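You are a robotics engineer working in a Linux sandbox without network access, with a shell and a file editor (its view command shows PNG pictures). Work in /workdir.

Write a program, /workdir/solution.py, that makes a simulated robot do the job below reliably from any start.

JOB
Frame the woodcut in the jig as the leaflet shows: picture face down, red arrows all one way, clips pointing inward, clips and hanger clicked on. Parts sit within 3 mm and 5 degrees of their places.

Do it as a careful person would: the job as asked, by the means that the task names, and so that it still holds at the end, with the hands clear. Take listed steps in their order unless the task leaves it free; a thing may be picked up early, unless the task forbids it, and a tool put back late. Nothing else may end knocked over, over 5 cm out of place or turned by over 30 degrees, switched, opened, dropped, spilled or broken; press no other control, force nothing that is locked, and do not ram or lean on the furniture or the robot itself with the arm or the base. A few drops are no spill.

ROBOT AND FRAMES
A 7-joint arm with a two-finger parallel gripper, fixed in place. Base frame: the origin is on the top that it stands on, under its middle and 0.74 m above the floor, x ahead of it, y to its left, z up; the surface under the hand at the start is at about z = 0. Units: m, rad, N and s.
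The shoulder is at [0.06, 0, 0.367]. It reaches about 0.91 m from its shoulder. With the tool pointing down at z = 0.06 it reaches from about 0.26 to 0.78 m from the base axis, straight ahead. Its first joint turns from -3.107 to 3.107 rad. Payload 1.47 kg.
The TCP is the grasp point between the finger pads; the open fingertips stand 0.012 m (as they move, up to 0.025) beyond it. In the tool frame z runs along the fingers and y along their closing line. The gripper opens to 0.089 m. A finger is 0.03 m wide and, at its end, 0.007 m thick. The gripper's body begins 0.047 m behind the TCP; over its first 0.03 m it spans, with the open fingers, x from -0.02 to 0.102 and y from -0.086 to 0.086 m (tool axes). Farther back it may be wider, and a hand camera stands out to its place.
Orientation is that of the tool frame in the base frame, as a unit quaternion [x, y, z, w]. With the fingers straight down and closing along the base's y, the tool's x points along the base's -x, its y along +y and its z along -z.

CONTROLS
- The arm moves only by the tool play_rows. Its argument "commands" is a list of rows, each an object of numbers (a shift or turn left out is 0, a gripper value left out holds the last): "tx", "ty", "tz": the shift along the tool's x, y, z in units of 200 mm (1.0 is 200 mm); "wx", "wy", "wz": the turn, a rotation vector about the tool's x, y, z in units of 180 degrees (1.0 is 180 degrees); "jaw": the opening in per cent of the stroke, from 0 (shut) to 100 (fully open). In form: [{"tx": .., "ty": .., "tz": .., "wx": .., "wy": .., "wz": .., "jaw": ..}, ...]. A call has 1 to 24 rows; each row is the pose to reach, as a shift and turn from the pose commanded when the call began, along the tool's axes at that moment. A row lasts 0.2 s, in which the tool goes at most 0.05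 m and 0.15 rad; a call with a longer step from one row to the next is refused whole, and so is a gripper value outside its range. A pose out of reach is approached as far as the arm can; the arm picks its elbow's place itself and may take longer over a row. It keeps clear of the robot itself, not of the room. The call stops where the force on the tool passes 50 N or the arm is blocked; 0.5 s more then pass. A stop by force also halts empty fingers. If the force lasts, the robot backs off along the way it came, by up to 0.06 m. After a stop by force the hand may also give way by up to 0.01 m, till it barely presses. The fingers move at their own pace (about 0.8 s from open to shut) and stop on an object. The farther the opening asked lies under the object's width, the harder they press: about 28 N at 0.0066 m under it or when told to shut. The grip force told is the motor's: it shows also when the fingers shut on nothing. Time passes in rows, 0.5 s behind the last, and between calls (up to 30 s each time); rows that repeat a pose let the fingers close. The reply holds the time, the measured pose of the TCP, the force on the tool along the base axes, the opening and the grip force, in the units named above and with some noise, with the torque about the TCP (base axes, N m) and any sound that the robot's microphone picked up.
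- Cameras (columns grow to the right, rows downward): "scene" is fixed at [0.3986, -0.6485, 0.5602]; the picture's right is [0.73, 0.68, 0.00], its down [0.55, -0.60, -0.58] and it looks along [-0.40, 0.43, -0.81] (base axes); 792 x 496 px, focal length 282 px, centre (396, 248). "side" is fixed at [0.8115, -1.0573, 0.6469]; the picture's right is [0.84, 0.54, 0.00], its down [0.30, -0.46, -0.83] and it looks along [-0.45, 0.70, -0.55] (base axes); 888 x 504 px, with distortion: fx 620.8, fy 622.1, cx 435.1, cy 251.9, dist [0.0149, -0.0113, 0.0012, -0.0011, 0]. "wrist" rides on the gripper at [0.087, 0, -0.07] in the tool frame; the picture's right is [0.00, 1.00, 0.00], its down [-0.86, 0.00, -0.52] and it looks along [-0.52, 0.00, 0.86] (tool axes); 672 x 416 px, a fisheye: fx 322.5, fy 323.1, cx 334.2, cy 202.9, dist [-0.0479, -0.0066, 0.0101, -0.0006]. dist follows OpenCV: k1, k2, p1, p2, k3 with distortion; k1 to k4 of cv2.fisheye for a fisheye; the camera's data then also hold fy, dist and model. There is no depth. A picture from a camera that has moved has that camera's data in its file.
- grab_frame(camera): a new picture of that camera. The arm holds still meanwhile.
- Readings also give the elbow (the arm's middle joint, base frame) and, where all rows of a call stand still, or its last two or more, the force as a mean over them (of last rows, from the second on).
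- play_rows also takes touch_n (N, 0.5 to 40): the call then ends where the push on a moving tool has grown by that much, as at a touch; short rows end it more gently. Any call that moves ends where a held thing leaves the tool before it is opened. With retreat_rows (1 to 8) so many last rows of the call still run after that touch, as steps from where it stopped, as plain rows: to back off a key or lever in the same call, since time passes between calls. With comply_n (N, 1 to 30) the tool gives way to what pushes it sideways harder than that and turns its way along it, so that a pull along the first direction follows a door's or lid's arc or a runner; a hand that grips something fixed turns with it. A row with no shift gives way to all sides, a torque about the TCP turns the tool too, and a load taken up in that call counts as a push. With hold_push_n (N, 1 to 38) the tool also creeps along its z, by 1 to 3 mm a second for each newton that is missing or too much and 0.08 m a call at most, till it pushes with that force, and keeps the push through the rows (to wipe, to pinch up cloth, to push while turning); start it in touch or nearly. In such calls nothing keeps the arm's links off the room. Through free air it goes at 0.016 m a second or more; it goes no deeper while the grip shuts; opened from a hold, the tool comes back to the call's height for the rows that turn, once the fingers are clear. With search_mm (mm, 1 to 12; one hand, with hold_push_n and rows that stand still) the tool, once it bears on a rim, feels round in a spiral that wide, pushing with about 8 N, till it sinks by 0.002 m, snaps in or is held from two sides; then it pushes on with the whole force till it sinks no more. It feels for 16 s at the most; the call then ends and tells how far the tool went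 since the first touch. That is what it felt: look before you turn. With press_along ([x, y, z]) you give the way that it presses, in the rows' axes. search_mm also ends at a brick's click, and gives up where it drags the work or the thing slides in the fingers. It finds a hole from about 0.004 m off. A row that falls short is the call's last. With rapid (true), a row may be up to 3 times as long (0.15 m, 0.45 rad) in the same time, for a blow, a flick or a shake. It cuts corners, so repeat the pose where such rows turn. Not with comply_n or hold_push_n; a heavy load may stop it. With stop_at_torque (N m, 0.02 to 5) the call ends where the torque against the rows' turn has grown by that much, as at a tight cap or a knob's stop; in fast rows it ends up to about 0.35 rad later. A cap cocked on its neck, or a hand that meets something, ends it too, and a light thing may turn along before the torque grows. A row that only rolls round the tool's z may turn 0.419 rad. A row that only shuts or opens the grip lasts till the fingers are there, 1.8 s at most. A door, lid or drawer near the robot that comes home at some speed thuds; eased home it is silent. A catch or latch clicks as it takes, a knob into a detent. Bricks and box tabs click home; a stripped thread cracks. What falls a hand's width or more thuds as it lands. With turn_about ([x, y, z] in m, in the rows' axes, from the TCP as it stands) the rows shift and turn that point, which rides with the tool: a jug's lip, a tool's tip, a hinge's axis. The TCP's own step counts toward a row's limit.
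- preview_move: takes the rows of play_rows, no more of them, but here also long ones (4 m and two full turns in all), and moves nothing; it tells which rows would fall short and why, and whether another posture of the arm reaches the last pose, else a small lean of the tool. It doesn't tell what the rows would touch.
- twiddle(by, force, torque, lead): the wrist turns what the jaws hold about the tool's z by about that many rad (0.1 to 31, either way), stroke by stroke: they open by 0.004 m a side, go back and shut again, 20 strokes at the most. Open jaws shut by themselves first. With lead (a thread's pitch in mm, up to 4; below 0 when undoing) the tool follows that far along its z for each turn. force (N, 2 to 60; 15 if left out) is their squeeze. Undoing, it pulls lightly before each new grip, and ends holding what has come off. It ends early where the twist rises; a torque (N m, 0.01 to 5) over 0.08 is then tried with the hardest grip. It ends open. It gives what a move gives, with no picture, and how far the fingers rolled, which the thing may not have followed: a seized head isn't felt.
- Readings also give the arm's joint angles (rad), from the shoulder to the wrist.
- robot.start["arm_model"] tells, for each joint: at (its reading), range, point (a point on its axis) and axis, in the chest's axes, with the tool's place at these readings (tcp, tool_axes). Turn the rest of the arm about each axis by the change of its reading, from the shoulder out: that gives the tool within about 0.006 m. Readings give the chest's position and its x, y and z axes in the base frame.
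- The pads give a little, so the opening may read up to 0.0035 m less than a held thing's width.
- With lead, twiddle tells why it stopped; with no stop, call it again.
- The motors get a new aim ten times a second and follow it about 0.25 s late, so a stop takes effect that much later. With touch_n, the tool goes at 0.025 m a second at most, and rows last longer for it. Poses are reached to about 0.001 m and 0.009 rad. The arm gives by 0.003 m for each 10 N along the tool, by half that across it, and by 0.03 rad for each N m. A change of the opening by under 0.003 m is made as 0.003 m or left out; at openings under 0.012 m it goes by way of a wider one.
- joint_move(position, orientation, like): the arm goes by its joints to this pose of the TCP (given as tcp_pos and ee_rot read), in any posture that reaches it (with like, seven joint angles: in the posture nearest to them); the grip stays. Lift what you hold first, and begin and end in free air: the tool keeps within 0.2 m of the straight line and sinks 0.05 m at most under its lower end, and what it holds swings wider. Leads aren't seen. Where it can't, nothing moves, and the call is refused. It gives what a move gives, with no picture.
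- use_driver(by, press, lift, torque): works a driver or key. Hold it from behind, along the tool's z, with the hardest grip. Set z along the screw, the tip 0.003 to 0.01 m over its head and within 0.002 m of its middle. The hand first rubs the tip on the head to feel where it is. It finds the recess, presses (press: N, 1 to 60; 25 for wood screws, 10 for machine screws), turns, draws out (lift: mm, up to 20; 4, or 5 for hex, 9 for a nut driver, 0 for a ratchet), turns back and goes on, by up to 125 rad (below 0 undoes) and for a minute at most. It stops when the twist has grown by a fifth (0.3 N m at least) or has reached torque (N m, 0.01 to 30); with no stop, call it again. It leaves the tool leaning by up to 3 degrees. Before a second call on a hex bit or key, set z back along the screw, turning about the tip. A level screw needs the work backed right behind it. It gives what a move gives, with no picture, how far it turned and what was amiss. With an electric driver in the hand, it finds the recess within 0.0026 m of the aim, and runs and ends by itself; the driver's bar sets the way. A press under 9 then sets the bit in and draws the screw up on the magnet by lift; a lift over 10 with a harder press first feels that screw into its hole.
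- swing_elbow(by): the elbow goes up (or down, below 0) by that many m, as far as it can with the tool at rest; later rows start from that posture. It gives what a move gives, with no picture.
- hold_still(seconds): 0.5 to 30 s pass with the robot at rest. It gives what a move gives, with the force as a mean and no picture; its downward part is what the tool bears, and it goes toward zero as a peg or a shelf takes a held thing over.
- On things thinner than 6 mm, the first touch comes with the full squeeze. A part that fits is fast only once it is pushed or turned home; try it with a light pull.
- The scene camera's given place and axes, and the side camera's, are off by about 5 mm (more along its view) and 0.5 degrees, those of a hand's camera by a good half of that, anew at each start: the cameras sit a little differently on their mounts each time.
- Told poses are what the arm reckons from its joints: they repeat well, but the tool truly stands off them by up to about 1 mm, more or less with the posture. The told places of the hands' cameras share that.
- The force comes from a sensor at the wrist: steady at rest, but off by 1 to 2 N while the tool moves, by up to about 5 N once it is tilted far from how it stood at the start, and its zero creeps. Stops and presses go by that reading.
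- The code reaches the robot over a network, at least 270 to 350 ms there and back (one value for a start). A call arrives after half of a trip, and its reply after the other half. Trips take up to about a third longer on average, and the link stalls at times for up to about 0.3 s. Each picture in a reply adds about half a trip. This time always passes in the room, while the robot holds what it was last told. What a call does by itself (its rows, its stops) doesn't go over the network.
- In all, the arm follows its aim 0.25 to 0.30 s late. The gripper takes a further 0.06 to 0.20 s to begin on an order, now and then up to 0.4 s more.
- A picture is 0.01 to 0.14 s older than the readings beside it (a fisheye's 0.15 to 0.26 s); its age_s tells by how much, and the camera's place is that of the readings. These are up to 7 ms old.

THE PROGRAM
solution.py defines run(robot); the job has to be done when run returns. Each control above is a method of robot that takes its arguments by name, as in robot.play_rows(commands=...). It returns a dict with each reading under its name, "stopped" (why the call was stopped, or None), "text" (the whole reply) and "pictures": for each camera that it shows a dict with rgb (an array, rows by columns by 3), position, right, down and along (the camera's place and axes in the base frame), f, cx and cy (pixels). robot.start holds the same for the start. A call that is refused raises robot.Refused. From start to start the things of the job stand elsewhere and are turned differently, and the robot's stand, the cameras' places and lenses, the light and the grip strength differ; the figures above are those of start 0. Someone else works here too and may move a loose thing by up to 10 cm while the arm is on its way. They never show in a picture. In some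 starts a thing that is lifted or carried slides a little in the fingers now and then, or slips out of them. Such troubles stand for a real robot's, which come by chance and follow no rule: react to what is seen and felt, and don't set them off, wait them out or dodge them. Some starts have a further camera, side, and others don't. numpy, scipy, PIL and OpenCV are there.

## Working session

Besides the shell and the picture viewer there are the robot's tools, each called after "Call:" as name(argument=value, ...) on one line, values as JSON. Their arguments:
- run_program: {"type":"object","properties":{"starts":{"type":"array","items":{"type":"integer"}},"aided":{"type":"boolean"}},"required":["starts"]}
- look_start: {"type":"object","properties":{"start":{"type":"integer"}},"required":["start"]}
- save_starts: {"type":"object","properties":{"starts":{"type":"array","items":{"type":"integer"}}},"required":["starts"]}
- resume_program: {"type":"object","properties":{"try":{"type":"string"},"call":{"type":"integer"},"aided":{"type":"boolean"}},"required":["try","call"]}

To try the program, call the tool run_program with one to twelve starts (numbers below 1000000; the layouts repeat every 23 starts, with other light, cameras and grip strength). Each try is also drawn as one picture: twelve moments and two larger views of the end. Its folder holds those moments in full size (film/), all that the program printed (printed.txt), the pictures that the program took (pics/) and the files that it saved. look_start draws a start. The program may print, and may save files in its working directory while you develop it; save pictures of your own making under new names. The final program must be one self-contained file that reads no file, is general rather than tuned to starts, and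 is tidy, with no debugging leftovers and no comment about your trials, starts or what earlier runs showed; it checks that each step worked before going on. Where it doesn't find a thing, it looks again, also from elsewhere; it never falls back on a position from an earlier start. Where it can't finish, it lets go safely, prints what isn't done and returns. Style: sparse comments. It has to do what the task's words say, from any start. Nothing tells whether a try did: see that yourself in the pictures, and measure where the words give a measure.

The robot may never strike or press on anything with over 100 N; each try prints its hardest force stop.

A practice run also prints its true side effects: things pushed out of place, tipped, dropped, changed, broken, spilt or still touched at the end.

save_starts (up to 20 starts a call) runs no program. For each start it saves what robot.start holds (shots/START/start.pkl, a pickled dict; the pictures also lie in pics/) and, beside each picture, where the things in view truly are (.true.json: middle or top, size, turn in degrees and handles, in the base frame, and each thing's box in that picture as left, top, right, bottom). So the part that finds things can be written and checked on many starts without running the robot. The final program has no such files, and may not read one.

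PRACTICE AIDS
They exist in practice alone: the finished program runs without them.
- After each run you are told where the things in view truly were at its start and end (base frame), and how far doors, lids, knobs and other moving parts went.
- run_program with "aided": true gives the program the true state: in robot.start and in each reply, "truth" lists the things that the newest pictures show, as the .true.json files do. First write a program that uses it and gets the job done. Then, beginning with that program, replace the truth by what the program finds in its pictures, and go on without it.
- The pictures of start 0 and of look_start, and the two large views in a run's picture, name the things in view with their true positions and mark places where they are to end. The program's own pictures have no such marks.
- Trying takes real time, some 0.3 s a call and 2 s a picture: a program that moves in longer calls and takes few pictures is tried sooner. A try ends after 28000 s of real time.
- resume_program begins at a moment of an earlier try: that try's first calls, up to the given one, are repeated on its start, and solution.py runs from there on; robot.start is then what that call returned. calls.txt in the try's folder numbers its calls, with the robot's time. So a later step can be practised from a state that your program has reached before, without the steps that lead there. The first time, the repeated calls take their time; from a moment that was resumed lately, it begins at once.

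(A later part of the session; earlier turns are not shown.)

Call:
run_program(starts=[1,3,5,8,10,13,17,18], aided=true)

```text
start 1: the program ran to its end; ended at 100 s after 57 calls; force stops 0; side effects: none; picture: runs/017_start1/film.png
truly, at the start (base frame, m): long frame rail middle [0.691, 0.074, 0.015], turned 161.0 degrees; long frame rail middle [0.829, -0.018, 0.015], turned 66.0 degrees; short frame rail middle [0.34, 0.266, 0.015], turned -91.0 degrees; short frame rail middle [0.435, 0.337, 0.015], turned 134.0 degrees; dovetail key middle [0.61, 0.019, 0.009], turned 150.0 degrees; dovetail key middle [0.352, -0.123, 0.009], turned -105.0 degrees; dovetail key middle [0.428, 0.158, 0.009], turned 61.0 degrees; dovetail key middle [0.473, 0.065, 0.009], turned -139.0 degrees; acrylic pane middle [0.72, -0.24, 0.014], turned 134.0 degrees; window mount middle [0.656, -0.303, 0.013], turned 134.0 degrees; woodcut card middle [0.591, -0.366, 0.013], turned 134.0 degrees; backing board middle [0.338, 0.089, 0.017], turned 147.0 degrees; frame clip middle [0.524, 0.043, 0.006], turned 68.0 degrees; frame clip middle [0.496, 0.218, 0.006], turned -176.0 degrees; frame clip middle [0.368, -0.161, 0.006], turned -128.0 degrees; frame clip middle [0.585, 0.167, 0.006], turned 124.0 degrees
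truly, at the end (base frame, m): long frame rail middle [0.691, 0.074, 0.015], turned 161.0 degrees; long frame rail middle [0.829, -0.018, 0.015], turned 66.0 degrees; short frame rail middle [0.34, 0.266, 0.015], turned -91.0 degrees; short frame rail middle [0.435, 0.337, 0.015], turned 134.0 degrees; dovetail key middle [0.61, 0.019, 0.009], turned 150.0 degrees; dovetail key middle [0.352, -0.123, 0.009], turned -105.0 degrees; dovetail key middle [0.428, 0.158, 0.009], turned 61.0 degrees; dovetail key middle [0.473, 0.065, 0.009], turned -139.0 degrees; acrylic pane middle [0.72, -0.24, 0.014], turned 134.0 degrees; window mount middle [0.656, -0.303, 0.013], turned 134.0 degrees; woodcut card middle [0.591, -0.366, 0.013], turned 134.0 degrees; backing board middle [0.338, 0.089, 0.017], turned 147.0 degrees; frame clip middle [0.524, 0.043, 0.006], turned 68.0 degrees; frame clip middle [0.496, 0.218, 0.006], turned -176.0 degrees; frame clip middle [0.368, -0.161, 0.006], turned -128.0 degrees; frame clip middle [0.585, 0.167, 0.006], turned 124.0 degrees
match 0.8364909912646068
cal 0.833741921782765 [ 2.13  0.14 -0.79 -2.36 -0.49] [-0.01  1.64 -4.12 -0.22 -0.21 -0.1 ] [-11.22  -6.46  -0.12   0.     0.    -0.9 ]
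12 99.2 50.35637593269348

start 3: the program ran to its end; ended at 100 s after 58 calls; force stops 0; side effects: none; picture: runs/017_start3/film.png
truly, at the start (base frame, m): long frame rail middle [0.516, -0.481, 0.015], turned 35.0 degrees; long frame rail middle [0.513, -0.643, 0.015], turned 16.0 degrees; short frame rail middle [0.388, -0.271, 0.015], turned 177.0 degrees; short frame rail middle [0.351, -0.122, 0.015], turned 126.0 degrees; dovetail key middle [0.229, -0.337, 0.009], turned 35.0 degrees; dovetail key middle [0.209, -0.562, 0.009], turned -50.0 degrees; dovetail key middle [0.491, -0.23, 0.009], turned 168.0 degrees; dovetail key middle [0.491, -0.27, 0.009], turned 65.0 degrees; acrylic pane middle [0.346, -0.74, 0.014], turned 105.0 degrees; window mount middle [0.259, -0.763, 0.013], turned 105.0 degrees; woodcut card middle [0.172, -0.786, 0.013], turned 105.0 degrees; backing board middle [0.196, -0.206, 0.017], turned 80.0 degrees; frame clip middle [0.527, -0.053, 0.006], turned 69.0 degrees; frame clip middle [0.593, -0.177, 0.006], turned 54.0 degrees; frame clip middle [0.442, -0.379, 0.006], turned -19.0 degrees; frame clip middle [0.321, -0.328, 0.006], turned -12.0 degrees
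truly, at the end (base frame, m): long frame rail middle [0.516, -0.481, 0.015], turned 35.0 degrees; long frame rail middle [0.513, -0.643, 0.015], turned 16.0 degrees; short frame rail middle [0.388, -0.271, 0.015], turned 177.0 degrees; short frame rail middle [0.351, -0.122, 0.015], turned 126.0 degrees; dovetail key middle [0.229, -0.337, 0.009], turned 35.0 degrees; dovetail key middle [0.209, -0.562, 0.009], turned -50.0 degrees; dovetail key middle [0.491, -0.23, 0.009], turned 168.0 degrees; dovetail key middle [0.491, -0.27, 0.009], turned 65.0 degrees; acrylic pane middle [0.346, -0.74, 0.014], turned 105.0 degrees; window mount middle [0.259, -0.763, 0.013], turned 105.0 degrees; woodcut card middle [0.172, -0.786, 0.013], turned 105.0 degrees; backing board middle [0.196, -0.206, 0.017], turned 80.0 degrees; frame clip middle [0.527, -0.053, 0.006], turned 69.0 degrees; frame clip middle [0.593, -0.177, 0.006], turned 54.0 degrees; frame clip middle [0.442, -0.379, 0.006], turned -19.0 degrees; frame clip middle [0.321, -0.328, 0.006], turned -12.0 degrees
match 0.8504301370377323
cal 0.8470403616785729 [ 2.06 -0.24 -0.85 -2.38 -1.46] [ 0.28  2.4  -1.3   0.21 -0.01  0.09] [-3.9  -0.87 -0.42  0.    0.    1.41]
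13 99.4 54.43112373352051

start 5: the program ran to its end; ended at 169 s after 92 calls; force stops 0; side effects: framing leaflet is still touched; picture: runs/017_start5/film.png
truly, at the start (base frame, m): long frame rail middle [0.623, 0.008, 0.015], turned 8.0 degrees; long frame rail middle [0.822, -0.188, 0.015], turned 174.0 degrees; short frame rail middle [0.545, 0.183, 0.015], turned -143.0 degrees; short frame rail middle [0.442, -0.022, 0.015], turned -136.0 degrees; dovetail key middle [0.646, -0.162, 0.009], turned -176.0 degrees; dovetail key middle [0.416, 0.078, 0.009], turned 175.0 degrees; dovetail key middle [0.369, 0.128, 0.009], turned 47.0 degrees; dovetail key middle [0.178, 0.162, 0.009], turned -153.0 degrees; acrylic pane middle [0.731, -0.293, 0.014], turned 138.0 degrees; window mount middle [0.671, -0.36, 0.013], turned 138.0 degrees; woodcut card middle [0.611, -0.427, 0.013], turned 138.0 degrees; backing board middle [0.254, -0.028, 0.017], turned 162.0 degrees; frame clip middle [0.473, 0.115, 0.006], turned 137.0 degrees; frame clip middle [0.424, -0.261, 0.006], turned 138.0 degrees; frame clip middle [0.541, 0.068, 0.006], turned 30.0 degrees; frame clip middle [0.216, 0.202, 0.006], turned -11.0 degrees
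truly, at the end (base frame, m): long frame rail middle [0.623, 0.008, 0.015], turned 8.0 degrees; long frame rail middle [0.822, -0.188, 0.015], turned 174.0 degrees; short frame rail middle [0.545, 0.183, 0.015], turned -143.0 degrees; short frame rail middle [0.442, -0.022, 0.015], turned -136.0 degrees; dovetail key middle [0.646, -0.162, 0.009], turned -176.0 degrees; dovetail key middle [0.416, 0.078, 0.009], turned 175.0 degrees; dovetail key middle [0.369, 0.128, 0.009], turned 47.0 degrees; dovetail key middle [0.178, 0.162, 0.009], turned -153.0 degrees; acrylic pane middle [0.731, -0.293, 0.014], turned 138.0 degrees; window mount middle [0.671, -0.36, 0.013], turned 138.0 degrees; woodcut card middle [0.611, -0.427, 0.013], turned 138.0 degrees; backing board middle [0.254, -0.028, 0.017], turned 162.0 degrees; frame clip middle [0.473, 0.115, 0.006], turned 137.0 degrees; frame clip middle [0.424, -0.261, 0.006], turned 138.0 degrees; frame clip middle [0.541, 0.068, 0.006], turned 30.0 degrees; frame clip middle [0.216, 0.202, 0.006], turned -11.0 degrees
match 0.3752113584071284
match 0.37577151389253705
match 0.8237479795726429
cal 0.824761783090198 [-1.44 -0.22  0.77  0.85  3.11] [ 3.41  1.6   0.15 -0.38  0.27 -0.05] [-4.8  -0.59 -0.32  0.    0.   -0.83]
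13 167.9 81.0768723487854

start 8: the program ran to its end; ended at 101 s after 59 calls; force stops 0; side effects: none; picture: runs/017_start8/film.png
truly, at the start (base frame, m): long frame rail middle [0.605, -0.033, 0.015], turned 128.0 degrees; long frame rail middle [0.676, -0.005, 0.015], turned 128.0 degrees; short frame rail middle [0.529, 0.197, 0.015], turned 143.0 degrees; short frame rail middle [0.421, 0.231, 0.015], turned -142.0 degrees; dovetail key middle [0.345, 0.12, 0.009], turned 134.0 degrees; dovetail key middle [0.606, 0.101, 0.009], turned 149.0 degrees; dovetail key middle [0.215, 0.177, 0.009], turned 11.0 degrees; dovetail key middle [0.302, 0.186, 0.009], turned -104.0 degrees; acrylic pane middle [0.823, -0.183, 0.014], turned 133.0 degrees; window mount middle [0.757, -0.245, 0.013], turned 133.0 degrees; woodcut card middle [0.692, -0.307, 0.013], turned 133.0 degrees; backing board middle [0.273, 0.032, 0.017], turned 135.0 degrees; frame clip middle [0.26, 0.237, 0.006], turned 155.0 degrees; frame clip middle [0.699, 0.061, 0.006], turned -26.0 degrees; frame clip middle [0.478, 0.071, 0.006], turned 162.0 degrees; frame clip middle [0.522, 0.062, 0.006], turned -44.0 degrees
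truly, at the end (base frame, m): long frame rail middle [0.605, -0.033, 0.015], turned 128.0 degrees; long frame rail middle [0.676, -0.005, 0.015], turned 128.0 degrees; short frame rail middle [0.529, 0.197, 0.015], turned 143.0 degrees; short frame rail middle [0.421, 0.231, 0.015], turned -142.0 degrees; dovetail key middle [0.345, 0.12, 0.009], turned 134.0 degrees; dovetail key middle [0.606, 0.101, 0.009], turned 149.0 degrees; dovetail key middle [0.215, 0.177, 0.009], turned 11.0 degrees; dovetail key middle [0.302, 0.186, 0.009], turned -104.0 degrees; acrylic pane middle [0.823, -0.183, 0.014], turned 133.0 degrees; window mount middle [0.757, -0.245, 0.013], turned 133.0 degrees; woodcut card middle [0.692, -0.307, 0.013], turned 133.0 degrees; backing board middle [0.273, 0.032, 0.017], turned 135.0 degrees; frame clip middle [0.26, 0.237, 0.006], turned 155.0 degrees; frame clip middle [0.699, 0.061, 0.006], turned -26.0 degrees; frame clip middle [0.478, 0.071, 0.006], turned 162.0 degrees; frame clip middle [0.522, 0.062, 0.006], turned -44.0 degrees
match 0.8777902725983804
cal 0.8756277223653591 [ 2.38  0.21 -1.06 -2.8  -0.01] [ 0.91  2.04  2.99 -0.14 -0.12 -0.07] [-3.88  0.44 -0.02  0.    0.   -0.65]
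13 100.0 53.71613264083862

start 10: the program ran to its end; ended at 93 s after 54 calls; force stops 0; side effects: none; picture: runs/017_start10/film.png
truly, at the start (base frame, m): long frame rail middle [0.586, -0.064, 0.015], turned -57.0 degrees; long frame rail middle [0.823, -0.079, 0.015], turned -16.0 degrees; short frame rail middle [0.417, 0.071, 0.015], turned -107.0 degrees; short frame rail middle [0.487, 0.181, 0.015], turned 24.0 degrees; dovetail key middle [0.345, -0.095, 0.009], turned 34.0 degrees; dovetail key middle [0.352, 0.142, 0.009], turned 100.0 degrees; dovetail key middle [0.352, 0.198, 0.009], turned -101.0 degrees; dovetail key middle [0.416, -0.254, 0.009], turned 31.0 degrees; acrylic pane middle [0.762, -0.286, 0.014], turned 124.0 degrees; window mount middle [0.687, -0.336, 0.013], turned 124.0 degrees; woodcut card middle [0.613, -0.386, 0.013], turned 124.0 degrees; backing board middle [0.241, -0.006, 0.017], turned 116.0 degrees; frame clip middle [0.711, -0.169, 0.006], turned 106.0 degrees; frame clip middle [0.612, 0.026, 0.006], turned -49.0 degrees; frame clip middle [0.302, 0.104, 0.006], turned 106.0 degrees; frame clip middle [0.353, -0.18, 0.006], turned -72.0 degrees
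truly, at the end (base frame, m): long frame rail middle [0.586, -0.064, 0.015], turned -57.0 degrees; long frame rail middle [0.823, -0.079, 0.015], turned -16.0 degrees; short frame rail middle [0.417, 0.071, 0.015], turned -107.0 degrees; short frame rail middle [0.487, 0.181, 0.015], turned 24.0 degrees; dovetail key middle [0.345, -0.095, 0.009], turned 34.0 degrees; dovetail key middle [0.352, 0.142, 0.009], turned 100.0 degrees; dovetail key middle [0.352, 0.198, 0.009], turned -101.0 degrees; dovetail key middle [0.416, -0.254, 0.009], turned 31.0 degrees; acrylic pane middle [0.762, -0.286, 0.014], turned 124.0 degrees; window mount middle [0.687, -0.336, 0.013], turned 124.0 degrees; woodcut card middle [0.613, -0.386, 0.013], turned 124.0 degrees; backing board middle [0.241, -0.006, 0.017], turned 116.0 degrees; frame clip middle [0.711, -0.169, 0.006], turned 106.0 degrees; frame clip middle [0.612, 0.026, 0.006], turned -49.0 degrees; frame clip middle [0.302, 0.104, 0.006], turned 106.0 degrees; frame clip middle [0.353, -0.18, 0.006], turned -72.0 degrees
match 0.8688987010451482
cal 0.8750024786456869 [-1.57  0.01  0.68  0.41  0.82] [ 1.9   0.57 -1.84 -0.19  0.23  0.09] [-2.88 -0.71  0.68  0.    0.   -0.61]
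11 92.0 49.394487142562866

start 13: the program ran to its end; ended at 105 s after 60 calls; force stops 0; side effects: none; picture: runs/017_start13/film.png
truly, at the start (base frame, m): long frame rail middle [0.598, -0.058, 0.015], turned 138.0 degrees; long frame rail middle [0.859, -0.149, 0.015], turned 168.0 degrees; short frame rail middle [0.623, 0.058, 0.015], turned 86.0 degrees; short frame rail middle [0.557, 0.236, 0.015], turned 15.0 degrees; dovetail key middle [0.512, 0.108, 0.009], turned 75.0 degrees; dovetail key middle [0.398, 0.1, 0.009], turned -6.0 degrees; dovetail key middle [0.419, 0.248, 0.009], turned 21.0 degrees; dovetail key middle [0.402, 0.001, 0.009], turned -131.0 degrees; acrylic pane middle [0.743, -0.298, 0.014], turned 139.0 degrees; window mount middle [0.685, -0.366, 0.013], turned 139.0 degrees; woodcut card middle [0.626, -0.434, 0.013], turned 139.0 degrees; backing board middle [0.245, -0.05, 0.017], turned 106.0 degrees; frame clip middle [0.46, -0.02, 0.006], turned -158.0 degrees; frame clip middle [0.382, -0.034, 0.006], turned 73.0 degrees; frame clip middle [0.365, -0.114, 0.006], turned -41.0 degrees; frame clip middle [0.274, 0.16, 0.006], turned 168.0 degrees
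truly, at the end (base frame, m): long frame rail middle [0.598, -0.058, 0.015], turned 138.0 degrees; long frame rail middle [0.859, -0.149, 0.015], turned 168.0 degrees; short frame rail middle [0.623, 0.058, 0.015], turned 86.0 degrees; short frame rail middle [0.557, 0.236, 0.015], turned 15.0 degrees; dovetail key middle [0.512, 0.108, 0.009], turned 75.0 degrees; dovetail key middle [0.398, 0.1, 0.009], turned -6.0 degrees; dovetail key middle [0.419, 0.248, 0.009], turned 21.0 degrees; dovetail key middle [0.402, 0.001, 0.009], turned -131.0 degrees; acrylic pane middle [0.743, -0.298, 0.014], turned 139.0 degrees; window mount middle [0.685, -0.366, 0.013], turned 139.0 degrees; woodcut card middle [0.626, -0.434, 0.013], turned 139.0 degrees; backing board middle [0.245, -0.05, 0.017], turned 106.0 degrees; frame clip middle [0.46, -0.02, 0.006], turned -158.0 degrees; frame clip middle [0.382, -0.034, 0.006], turned 73.0 degrees; frame clip middle [0.365, -0.114, 0.006], turned -41.0 degrees; frame clip middle [0.274, 0.16, 0.006], turned 168.0 degrees
match 0.8388567836816221
cal 0.8385131033699214 [-1.23  0.08  0.49  0.44  0.49] [-3.48 -3.14 -1.31 -0.17  0.34  0.17] [ 1.24 -3.68 -0.12  0.    0.   -0.8 ]
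13 104.1 53.29635214805603

start 17: the program ran to its end; ended at 95 s after 54 calls; force stops 0; side effects: none; picture: runs/017_start17/film.png
truly, at the start (base frame, m): long frame rail middle [0.533, 0.456, 0.015], turned 8.0 degrees; long frame rail middle [0.621, 0.367, 0.015], turned 1.0 degrees; short frame rail middle [0.386, 0.401, 0.015], turned -86.0 degrees; short frame rail middle [0.27, 0.321, 0.015], turned 132.0 degrees; dovetail key middle [0.102, 0.334, 0.009], turned -162.0 degrees; dovetail key middle [0.23, 0.441, 0.009], turned -163.0 degrees; dovetail key middle [0.083, 0.268, 0.009], turned -53.0 degrees; dovetail key middle [0.338, 0.235, 0.009], turned -4.0 degrees; acrylic pane middle [0.725, 0.295, 0.014], turned -180.0 degrees; window mount middle [0.725, 0.205, 0.013], turned -180.0 degrees; woodcut card middle [0.725, 0.115, 0.013], turned -180.0 degrees; backing board middle [0.218, 0.18, 0.017], turned 152.0 degrees; frame clip middle [0.354, 0.522, 0.006], turned 46.0 degrees; frame clip middle [0.139, 0.453, 0.006], turned -41.0 degrees; frame clip middle [0.161, 0.363, 0.006], turned 53.0 degrees; frame clip middle [0.283, 0.505, 0.006], turned 171.0 degrees
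truly, at the end (base frame, m): long frame rail middle [0.533, 0.456, 0.015], turned 8.0 degrees; long frame rail middle [0.621, 0.367, 0.015], turned 1.0 degrees; short frame rail middle [0.386, 0.401, 0.015], turned -86.0 degrees; short frame rail middle [0.27, 0.321, 0.015], turned 132.0 degrees; dovetail key middle [0.102, 0.334, 0.009], turned -162.0 degrees; dovetail key middle [0.23, 0.441, 0.009], turned -163.0 degrees; dovetail key middle [0.083, 0.268, 0.009], turned -53.0 degrees; dovetail key middle [0.338, 0.235, 0.009], turned -4.0 degrees; acrylic pane middle [0.725, 0.295, 0.014], turned -180.0 degrees; window mount middle [0.725, 0.205, 0.013], turned -180.0 degrees; woodcut card middle [0.725, 0.115, 0.013], turned -180.0 degrees; backing board middle [0.218, 0.18, 0.017], turned 152.0 degrees; frame clip middle [0.354, 0.522, 0.006], turned 46.0 degrees; frame clip middle [0.139, 0.453, 0.006], turned -41.0 degrees; frame clip middle [0.161, 0.363, 0.006], turned 53.0 degrees; frame clip middle [0.283, 0.505, 0.006], turned 171.0 degrees
match 0.8804788662306633
cal 0.8815651145882766 [-2.09  0.2   1.    1.35 -1.09] [ 2.28  0.71 -3.17 -0.07 -0.23 -0.07] [-3.93 -7.16 -0.22  0.    0.   -0.09]
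11 94.3 48.298117876052856

start 18: the program ran to its end; ended at 102 s after 61 calls; force stops 0; side effects: none; picture: runs/017_start18/film.png
truly, at the start (base frame, m): long frame rail middle [0.37, -0.467, 0.015], turned -122.0 degrees; long frame rail middle [0.379, -0.684, 0.015], turned 76.0 degrees; short frame rail middle [0.285, -0.18, 0.015], turned 78.0 degrees; short frame rail middle [0.431, -0.091, 0.015], turned 12.0 degrees; dovetail key middle [0.456, -0.286, 0.009], turned -15.0 degrees; dovetail key middle [0.124, -0.295, 0.009], turned -91.0 degrees; dovetail key middle [0.361, -0.246, 0.009], turned -127.0 degrees; dovetail key middle [0.524, -0.155, 0.009], turned -8.0 degrees; acrylic pane middle [0.245, -0.675, 0.014], turned 90.0 degrees; window mount middle [0.155, -0.675, 0.013], turned 90.0 degrees; woodcut card middle [0.065, -0.675, 0.013], turned 90.0 degrees; backing board middle [0.103, -0.192, 0.017], turned 65.0 degrees; frame clip middle [0.096, -0.546, 0.006], turned -103.0 degrees; frame clip middle [0.412, -0.274, 0.006], turned 82.0 degrees; frame clip middle [0.187, -0.221, 0.006], turned 178.0 degrees; frame clip middle [0.395, -0.32, 0.006], turned -144.0 degrees
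truly, at the end (base frame, m): long frame rail middle [0.37, -0.467, 0.015], turned -122.0 degrees; long frame rail middle [0.379, -0.684, 0.015], turned 76.0 degrees; short frame rail middle [0.285, -0.18, 0.015], turned 78.0 degrees; short frame rail middle [0.431, -0.091, 0.015], turned 12.0 degrees; dovetail key middle [0.456, -0.286, 0.009], turned -15.0 degrees; dovetail key middle [0.124, -0.295, 0.009], turned -91.0 degrees; dovetail key middle [0.361, -0.246, 0.009], turned -127.0 degrees; dovetail key middle [0.524, -0.155, 0.009], turned -8.0 degrees; acrylic pane middle [0.245, -0.675, 0.014], turned 90.0 degrees; window mount middle [0.155, -0.675, 0.013], turned 90.0 degrees; woodcut card middle [0.065, -0.675, 0.013], turned 90.0 degrees; backing board middle [0.103, -0.192, 0.017], turned 65.0 degrees; frame clip middle [0.096, -0.546, 0.006], turned -103.0 degrees; frame clip middle [0.412, -0.274, 0.006], turned 82.0 degrees; frame clip middle [0.187, -0.221, 0.006], turned 178.0 degrees; frame clip middle [0.395, -0.32, 0.006], turned -144.0 degrees
match 0.8787708597785988
cal 0.8746479221526892 [ 2.78  0.02 -1.36 -2.93  5.24] [-1.08  0.05  3.27 -0.24  0.32 -0.16] [-10.03 -11.88  -0.12   0.     0.    -1.39]
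13 101.0 53.33163237571716
```

View /workdir/runs/017_start5/film.png

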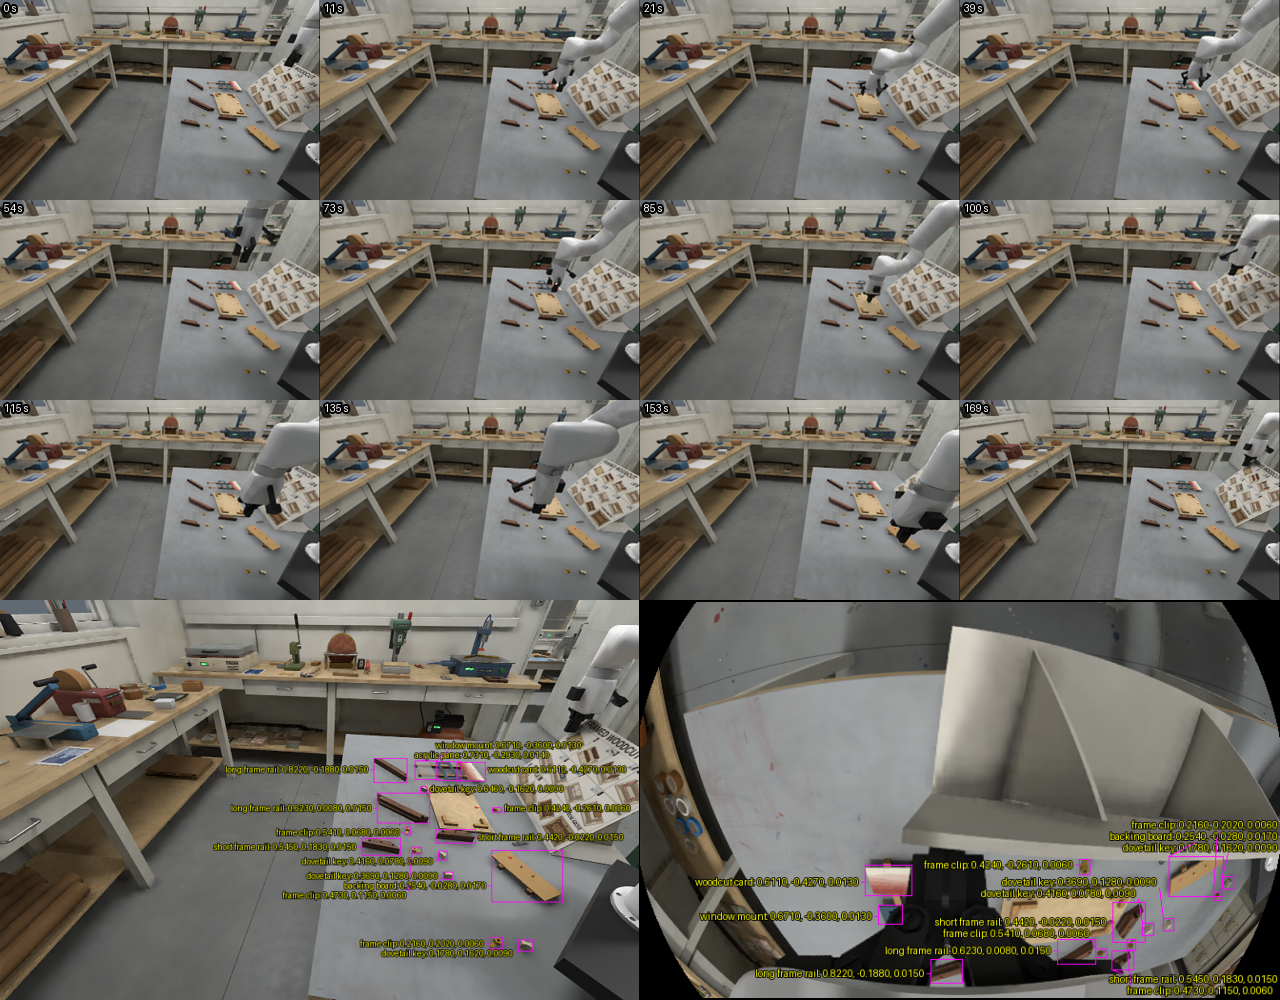

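```bash
cd /workdir; ls; wc -l src/*.py dev/*.py; cat src/a_geometry.py src/b_shapes.py
```

```text
dev
pics
runs
shots
solution.py
src
start0
v
   98 src/a_geometry.py
  110 src/b_shapes.py
  179 src/c_vision.py
  121 src/d_arm.py
   88 src/e_finding.py
  130 src/f_room.py
  118 src/g_looking.py
   18 dev/c1.py
   22 dev/core.py
   34 dev/d1.py
   71 dev/exp_common.py
   52 dev/geo.py
   43 dev/m1.py
   22 dev/m2.py
   14 dev/m3.py
   17 dev/m4.py
   25 dev/m5.py
   14 dev/m6.py
   21 dev/m7.py
    7 dev/pics.py
   11 dev/sheet.py
    6 dev/sides.py
   13 dev/t1.py
   35 dev/t2.py
  187 dev/vis.py
  216 dev/xp.py
 1672 total
"""Frames the woodcut in the jig, following the leaflet's steps."""
from functools import cached_property

import cv2
import numpy as np
from numpy.linalg import inv, norm
from scipy import ndimage
from scipy.spatial.transform import Rotation

MM = 0.001
DEG = np.pi / 180


class Trouble(Exception):
    """A step can't be completed."""


# Geometry

def pose(x=0.0, y=0.0, z=0.0, yaw=0.0):
    c, s = np.cos(yaw), np.sin(yaw)
    return np.array([[c, -s, 0, x], [s, c, 0, y], [0, 0, 1, z], [0, 0, 0, 1.0]])


def shift(x=0.0, y=0.0, z=0.0, yaw=0.0):
    """A pose given in millimetres and degrees."""
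    return pose(x * MM, y * MM, z * MM, yaw * DEG)


def screw(v):
    T = np.eye(4)
    T[:3, :3] = cv2.Rodrigues(np.array(v[3:], float))[0]
    T[:3, 3] = v[:3]
    return T


def unscrew(T):
    return np.r_[T[:3, 3], Rotation.from_matrix(T[:3, :3]).as_rotvec()]


def roll(degrees):
    return screw([0, 0, 0, degrees * DEG, 0, 0])


def pitch(degrees):
    return screw([0, 0, 0, 0, degrees * DEG, 0])


def hand(tilt=0.0):
    """Fingers down and closing along y, the camera on the -x side; a tilt leans the tips toward +x."""
    return pitch(180 - tilt)


def lifted(T, mm):
    return shift(z=mm) @ T


def apply(T, points):
    return np.asarray(points, float) @ T[:3, :3].T + T[:3, 3]


def heading(T):
    return np.arctan2(-T[0, 1], T[1, 1])


def wrap(angle, period=2 * np.pi):
    return (angle + period / 2) % period - period / 2


def apart(A, B):
    return norm(A[:2, 3] - B[:2, 3])


def between(A, B, step, turn=0.13):
    """Poses on the straight way from A to B."""
    d = unscrew(inv(A) @ B)
    n = int(max(norm(d[:3]) / step, norm(d[3:]) / turn)) + 1
    return [A @ screw(d * (k + 1) / n) for k in range(n)]


def box(x0, x1, y0, y1):
    return np.array([(x0, y0), (x1, y0), (x1, y1), (x0, y1)], float)


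def disc(x, y, r, n=18):
    a = np.arange(n) * 2 * np.pi / n
    return np.c_[x + r * np.cos(a), y + r * np.sin(a)]


def grid(*axes):
    return np.stack(np.meshgrid(*axes, indexing='ij'), -1).reshape(-1, len(axes))


def in_polygon(polygon, p):
    a, b = polygon, np.roll(polygon, -1, 0)
    x, y = p[..., 0, None], p[..., 1, None]
    left = x < a[:, 0] + (y - a[:, 1]) * (b[:, 0] - a[:, 0]) / (b[:, 1] - a[:, 1] + 1e-15)
    return (((a[:, 1] > y) != (b[:, 1] > y)) & left).sum(-1) % 2 == 1


# The parts

class Shape:
    """A body of upright prisms (outline, bottom, top[, foot outline]; in mm) and printed marks."""

    def __init__(self, prisms, marks=(), step=2.0, seams=False):
        self.prisms = [(p[0] * MM, p[1] * MM, p[2] * MM) for p in prisms]
        self.corners = np.vstack([np.c_[o, np.full(len(o), z)] for o, *zs in self.prisms for z in zs])
        self.radius = norm(self.corners[:, :2], axis=1).max()
        lines, sides, plain = [], [], np.zeros(4)
        for outline, z0, z1, *foot in prisms:
            foot = foot[0] if foot else outline
            for k, a in enumerate(outline):
                n = (k + 1) % len(outline)
                u, v = outline[n] - a, a - outline[k - 1]
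                u, v = u / norm(u), v / norm(v)
                lines += [((*a, z1), (*outline[n], z1)), ((*foot[k], z0), (*foot[n], z0)),
                          ((*foot[k], z0), (*a, z1))]
                sides += [plain, plain, np.r_[u, v] * (u @ v > 0.85)]
        for outline, z in marks:
            lines += [((*a, z), (*b, z)) for a, b in zip(outline, np.roll(outline, -1, 0))]
            sides += [np.full(4, np.nan)] * len(outline)
        lines = np.array(lines) * MM
        d = lines[:, 1] - lines[:, 0]
        counts = np.maximum(1, norm(d, axis=1) // (step * MM)).astype(int)
        i = np.repeat(np.arange(len(lines)), counts)
        points = lines[i, 0] + d[i] * np.concatenate([(np.arange(k) + 0.5) / k for k in counts])[:, None]
        tangents, sides = (d / norm(d, axis=1)[:, None])[i], np.array(sides)[i]
        u = np.where(np.abs(tangents[:, 2:]) > 0.5, [1.0, 0, 0], [0, 0, 1.0])
        ring = disc(0, 0, 0.1 * MM, 32)[1::2] @ np.stack([u, np.cross(tangents, u)], 1)
        filled = self.contains(points[:, None] + ring).sum(1)
        keep = (filled < 16) & ((filled != 8) | np.any(sides != 0, 1) | seams)
        self.points, self.tangents, self.sides = points[keep], tangents[keep], np.nan_to_num(sides[keep])

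    def contains(self, p):
        return np.any([(p[..., 2] > z0) & (p[..., 2] < z1) & in_polygon(o, p) for o, z0, z1 in self.prisms], 0)

    def hides(self, points, eye):
        d = eye - points
        points = points + d * (0.3 * MM / norm(d, axis=1))[:, None]
        hidden = np.zeros(len(points), bool)
        for outline, z0, z1 in self.prisms:
            near, far = np.sort(np.clip(([[z0], [z1]] - points[:, 2]) / (d[:, 2] + 1e-12), 0, 1), 0)
            k = np.flatnonzero((far > near) & ~hidden)
            p, e = points[k, :2] + d[k, :2] * near[k, None], d[k, None, :2] * (far - near)[k, None, None]
            g, w = np.roll(outline, -1, 0) - outline, outline - p[:, None]
            det = e[..., 0] * g[:, 1] - e[..., 1] * g[:, 0] + 1e-18
            s = (w[..., 0] * g[:, 1] - w[..., 1] * g[:, 0]) / det
            t = (w[..., 0] * e[..., 1] - w[..., 1] * e[..., 0]) / det
            hidden[k] = ((s > 0) & (s < 1) & (t >= 0) & (t <= 1)).any(1) | in_polygon(outline, p)
        return hidden

    def seen_from(self, eye):
        d, s = eye - self.points, self.sides
        on_limb = (s[:, 0] * d[:, 1] - s[:, 1] * d[:, 0]) * (s[:, 2] * d[:, 1] - s[:, 3] * d[:, 0]) <= 0
        return on_limb & ~self.hides(self.points, eye)


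def jig_shape():
    prisms = [(box(-124.5, 124.5, -79.5, 79.5), -9, 0)]
    marks = [(np.array([(-8, 61), (8, 61), (0, 77)]), 0)]
    for side in grid([1, -1], [1, -1]):
        prisms += [(box(99.3, 109.5, 24.5, 64.5) * side, 0, 9, box(97.5, 109.5, 24.5, 64.5) * side),
                   (box(69.5, 97.5, 54.3, 64.5) * side, 0, 9, box(69.5, 97.5, 52.5, 64.5) * side)]
        marks.append((disc(117, 72, 3.9, 12) * side, 0.2))
    return Shape(prisms, marks, 3, seams=True)


def rail_shape(half):
    """The origin lies under the pin and y points into the frame."""
    def mirrored(points):
        return np.vstack([points, np.array(points)[::-1] * [-1, 1]])

    pocket = np.array([half - POCKET, POCKET - 11])
    along, into = np.array([-1, 1]) / 2 ** 0.5, np.array([-1, -1]) / 2 ** 0.5
    top = [(half, -11), pocket - 3.1 * along, pocket - 5.05 * along + 8.5 * into,
           pocket + 5.05 * along + 8.5 * into, pocket + 3.1 * along, (half - 22, 11)]
    return Shape([(mirrored([(half, -11), (half - 28, 17)]), 0, 9.5),
                  (mirrored([(half, -11), (half - 22, 11)]), 0, 5),
                  (mirrored(top), 5, 22), (disc(0, 0, 1.9, 12), 22, 29)], step=1.5)


def hanger_shape():
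    teeth = [(x, -5.4 if k % 2 else -3.2) for k, x in enumerate(np.linspace(11.2, -11.2, 9))]
    return Shape([(box(-22, 22, -5, 5), 0, 5.5), (np.array([(-11.2, 5), (11.2, 5)] + teeth), 5.5, 9.5)],
                 [(disc(x, 0, 2.2, 12), 5.5) for x in (-16, 16)], 0.9)


POCKET = 13.45
SHEET = box(-74, 74, -29, 29)
JIG = jig_shape()
SHAPES = {
    'long rail': rail_shape(97),
    'short rail': rail_shape(52),
    'key': Shape([(np.array([(8.4, -4.9), (8.4, 4.9), (0, 2.85), (-8.4, 4.9), (-8.4, -4.9), (0, -2.85)]), 0, 17)],
                 step=0.8),
    'pane': Shape([(SHEET, 0, 3)]),
    'mount': Shape([(SHEET, 0, 2.5)], [(box(-60, 60, -17, 17), 2.5)]),
    'card': Shape([(SHEET, 0, 2.5)]),
    'backing': Shape([(SHEET, 0, 3)] + [(disc(x, 8.2, 1.9, 12), 3, 10) for x in (-16, 16)],
                     [(np.array([(-56.5, 6), (-44.5, 6), (-50.5, 18)]), 3)], 1.5),
    'clip': Shape([(disc(0, 0, 6.5, 24), 0, 11), (np.array([(0, -5.3), (19, -2.9), (19, 2.9), (0, 5.3)]), 0, 2.3)],
                  [(disc(0, 0, 2.4, 12), 11)], 1),
    'hanger': hanger_shape(),
}
FINGER = Shape([(box(-15, 15, 0.4, 6.8), -17, -0.3)], step=0.7)
SHEETS = ('pane', 'mount', 'card', 'backing')
RACK = 12
```

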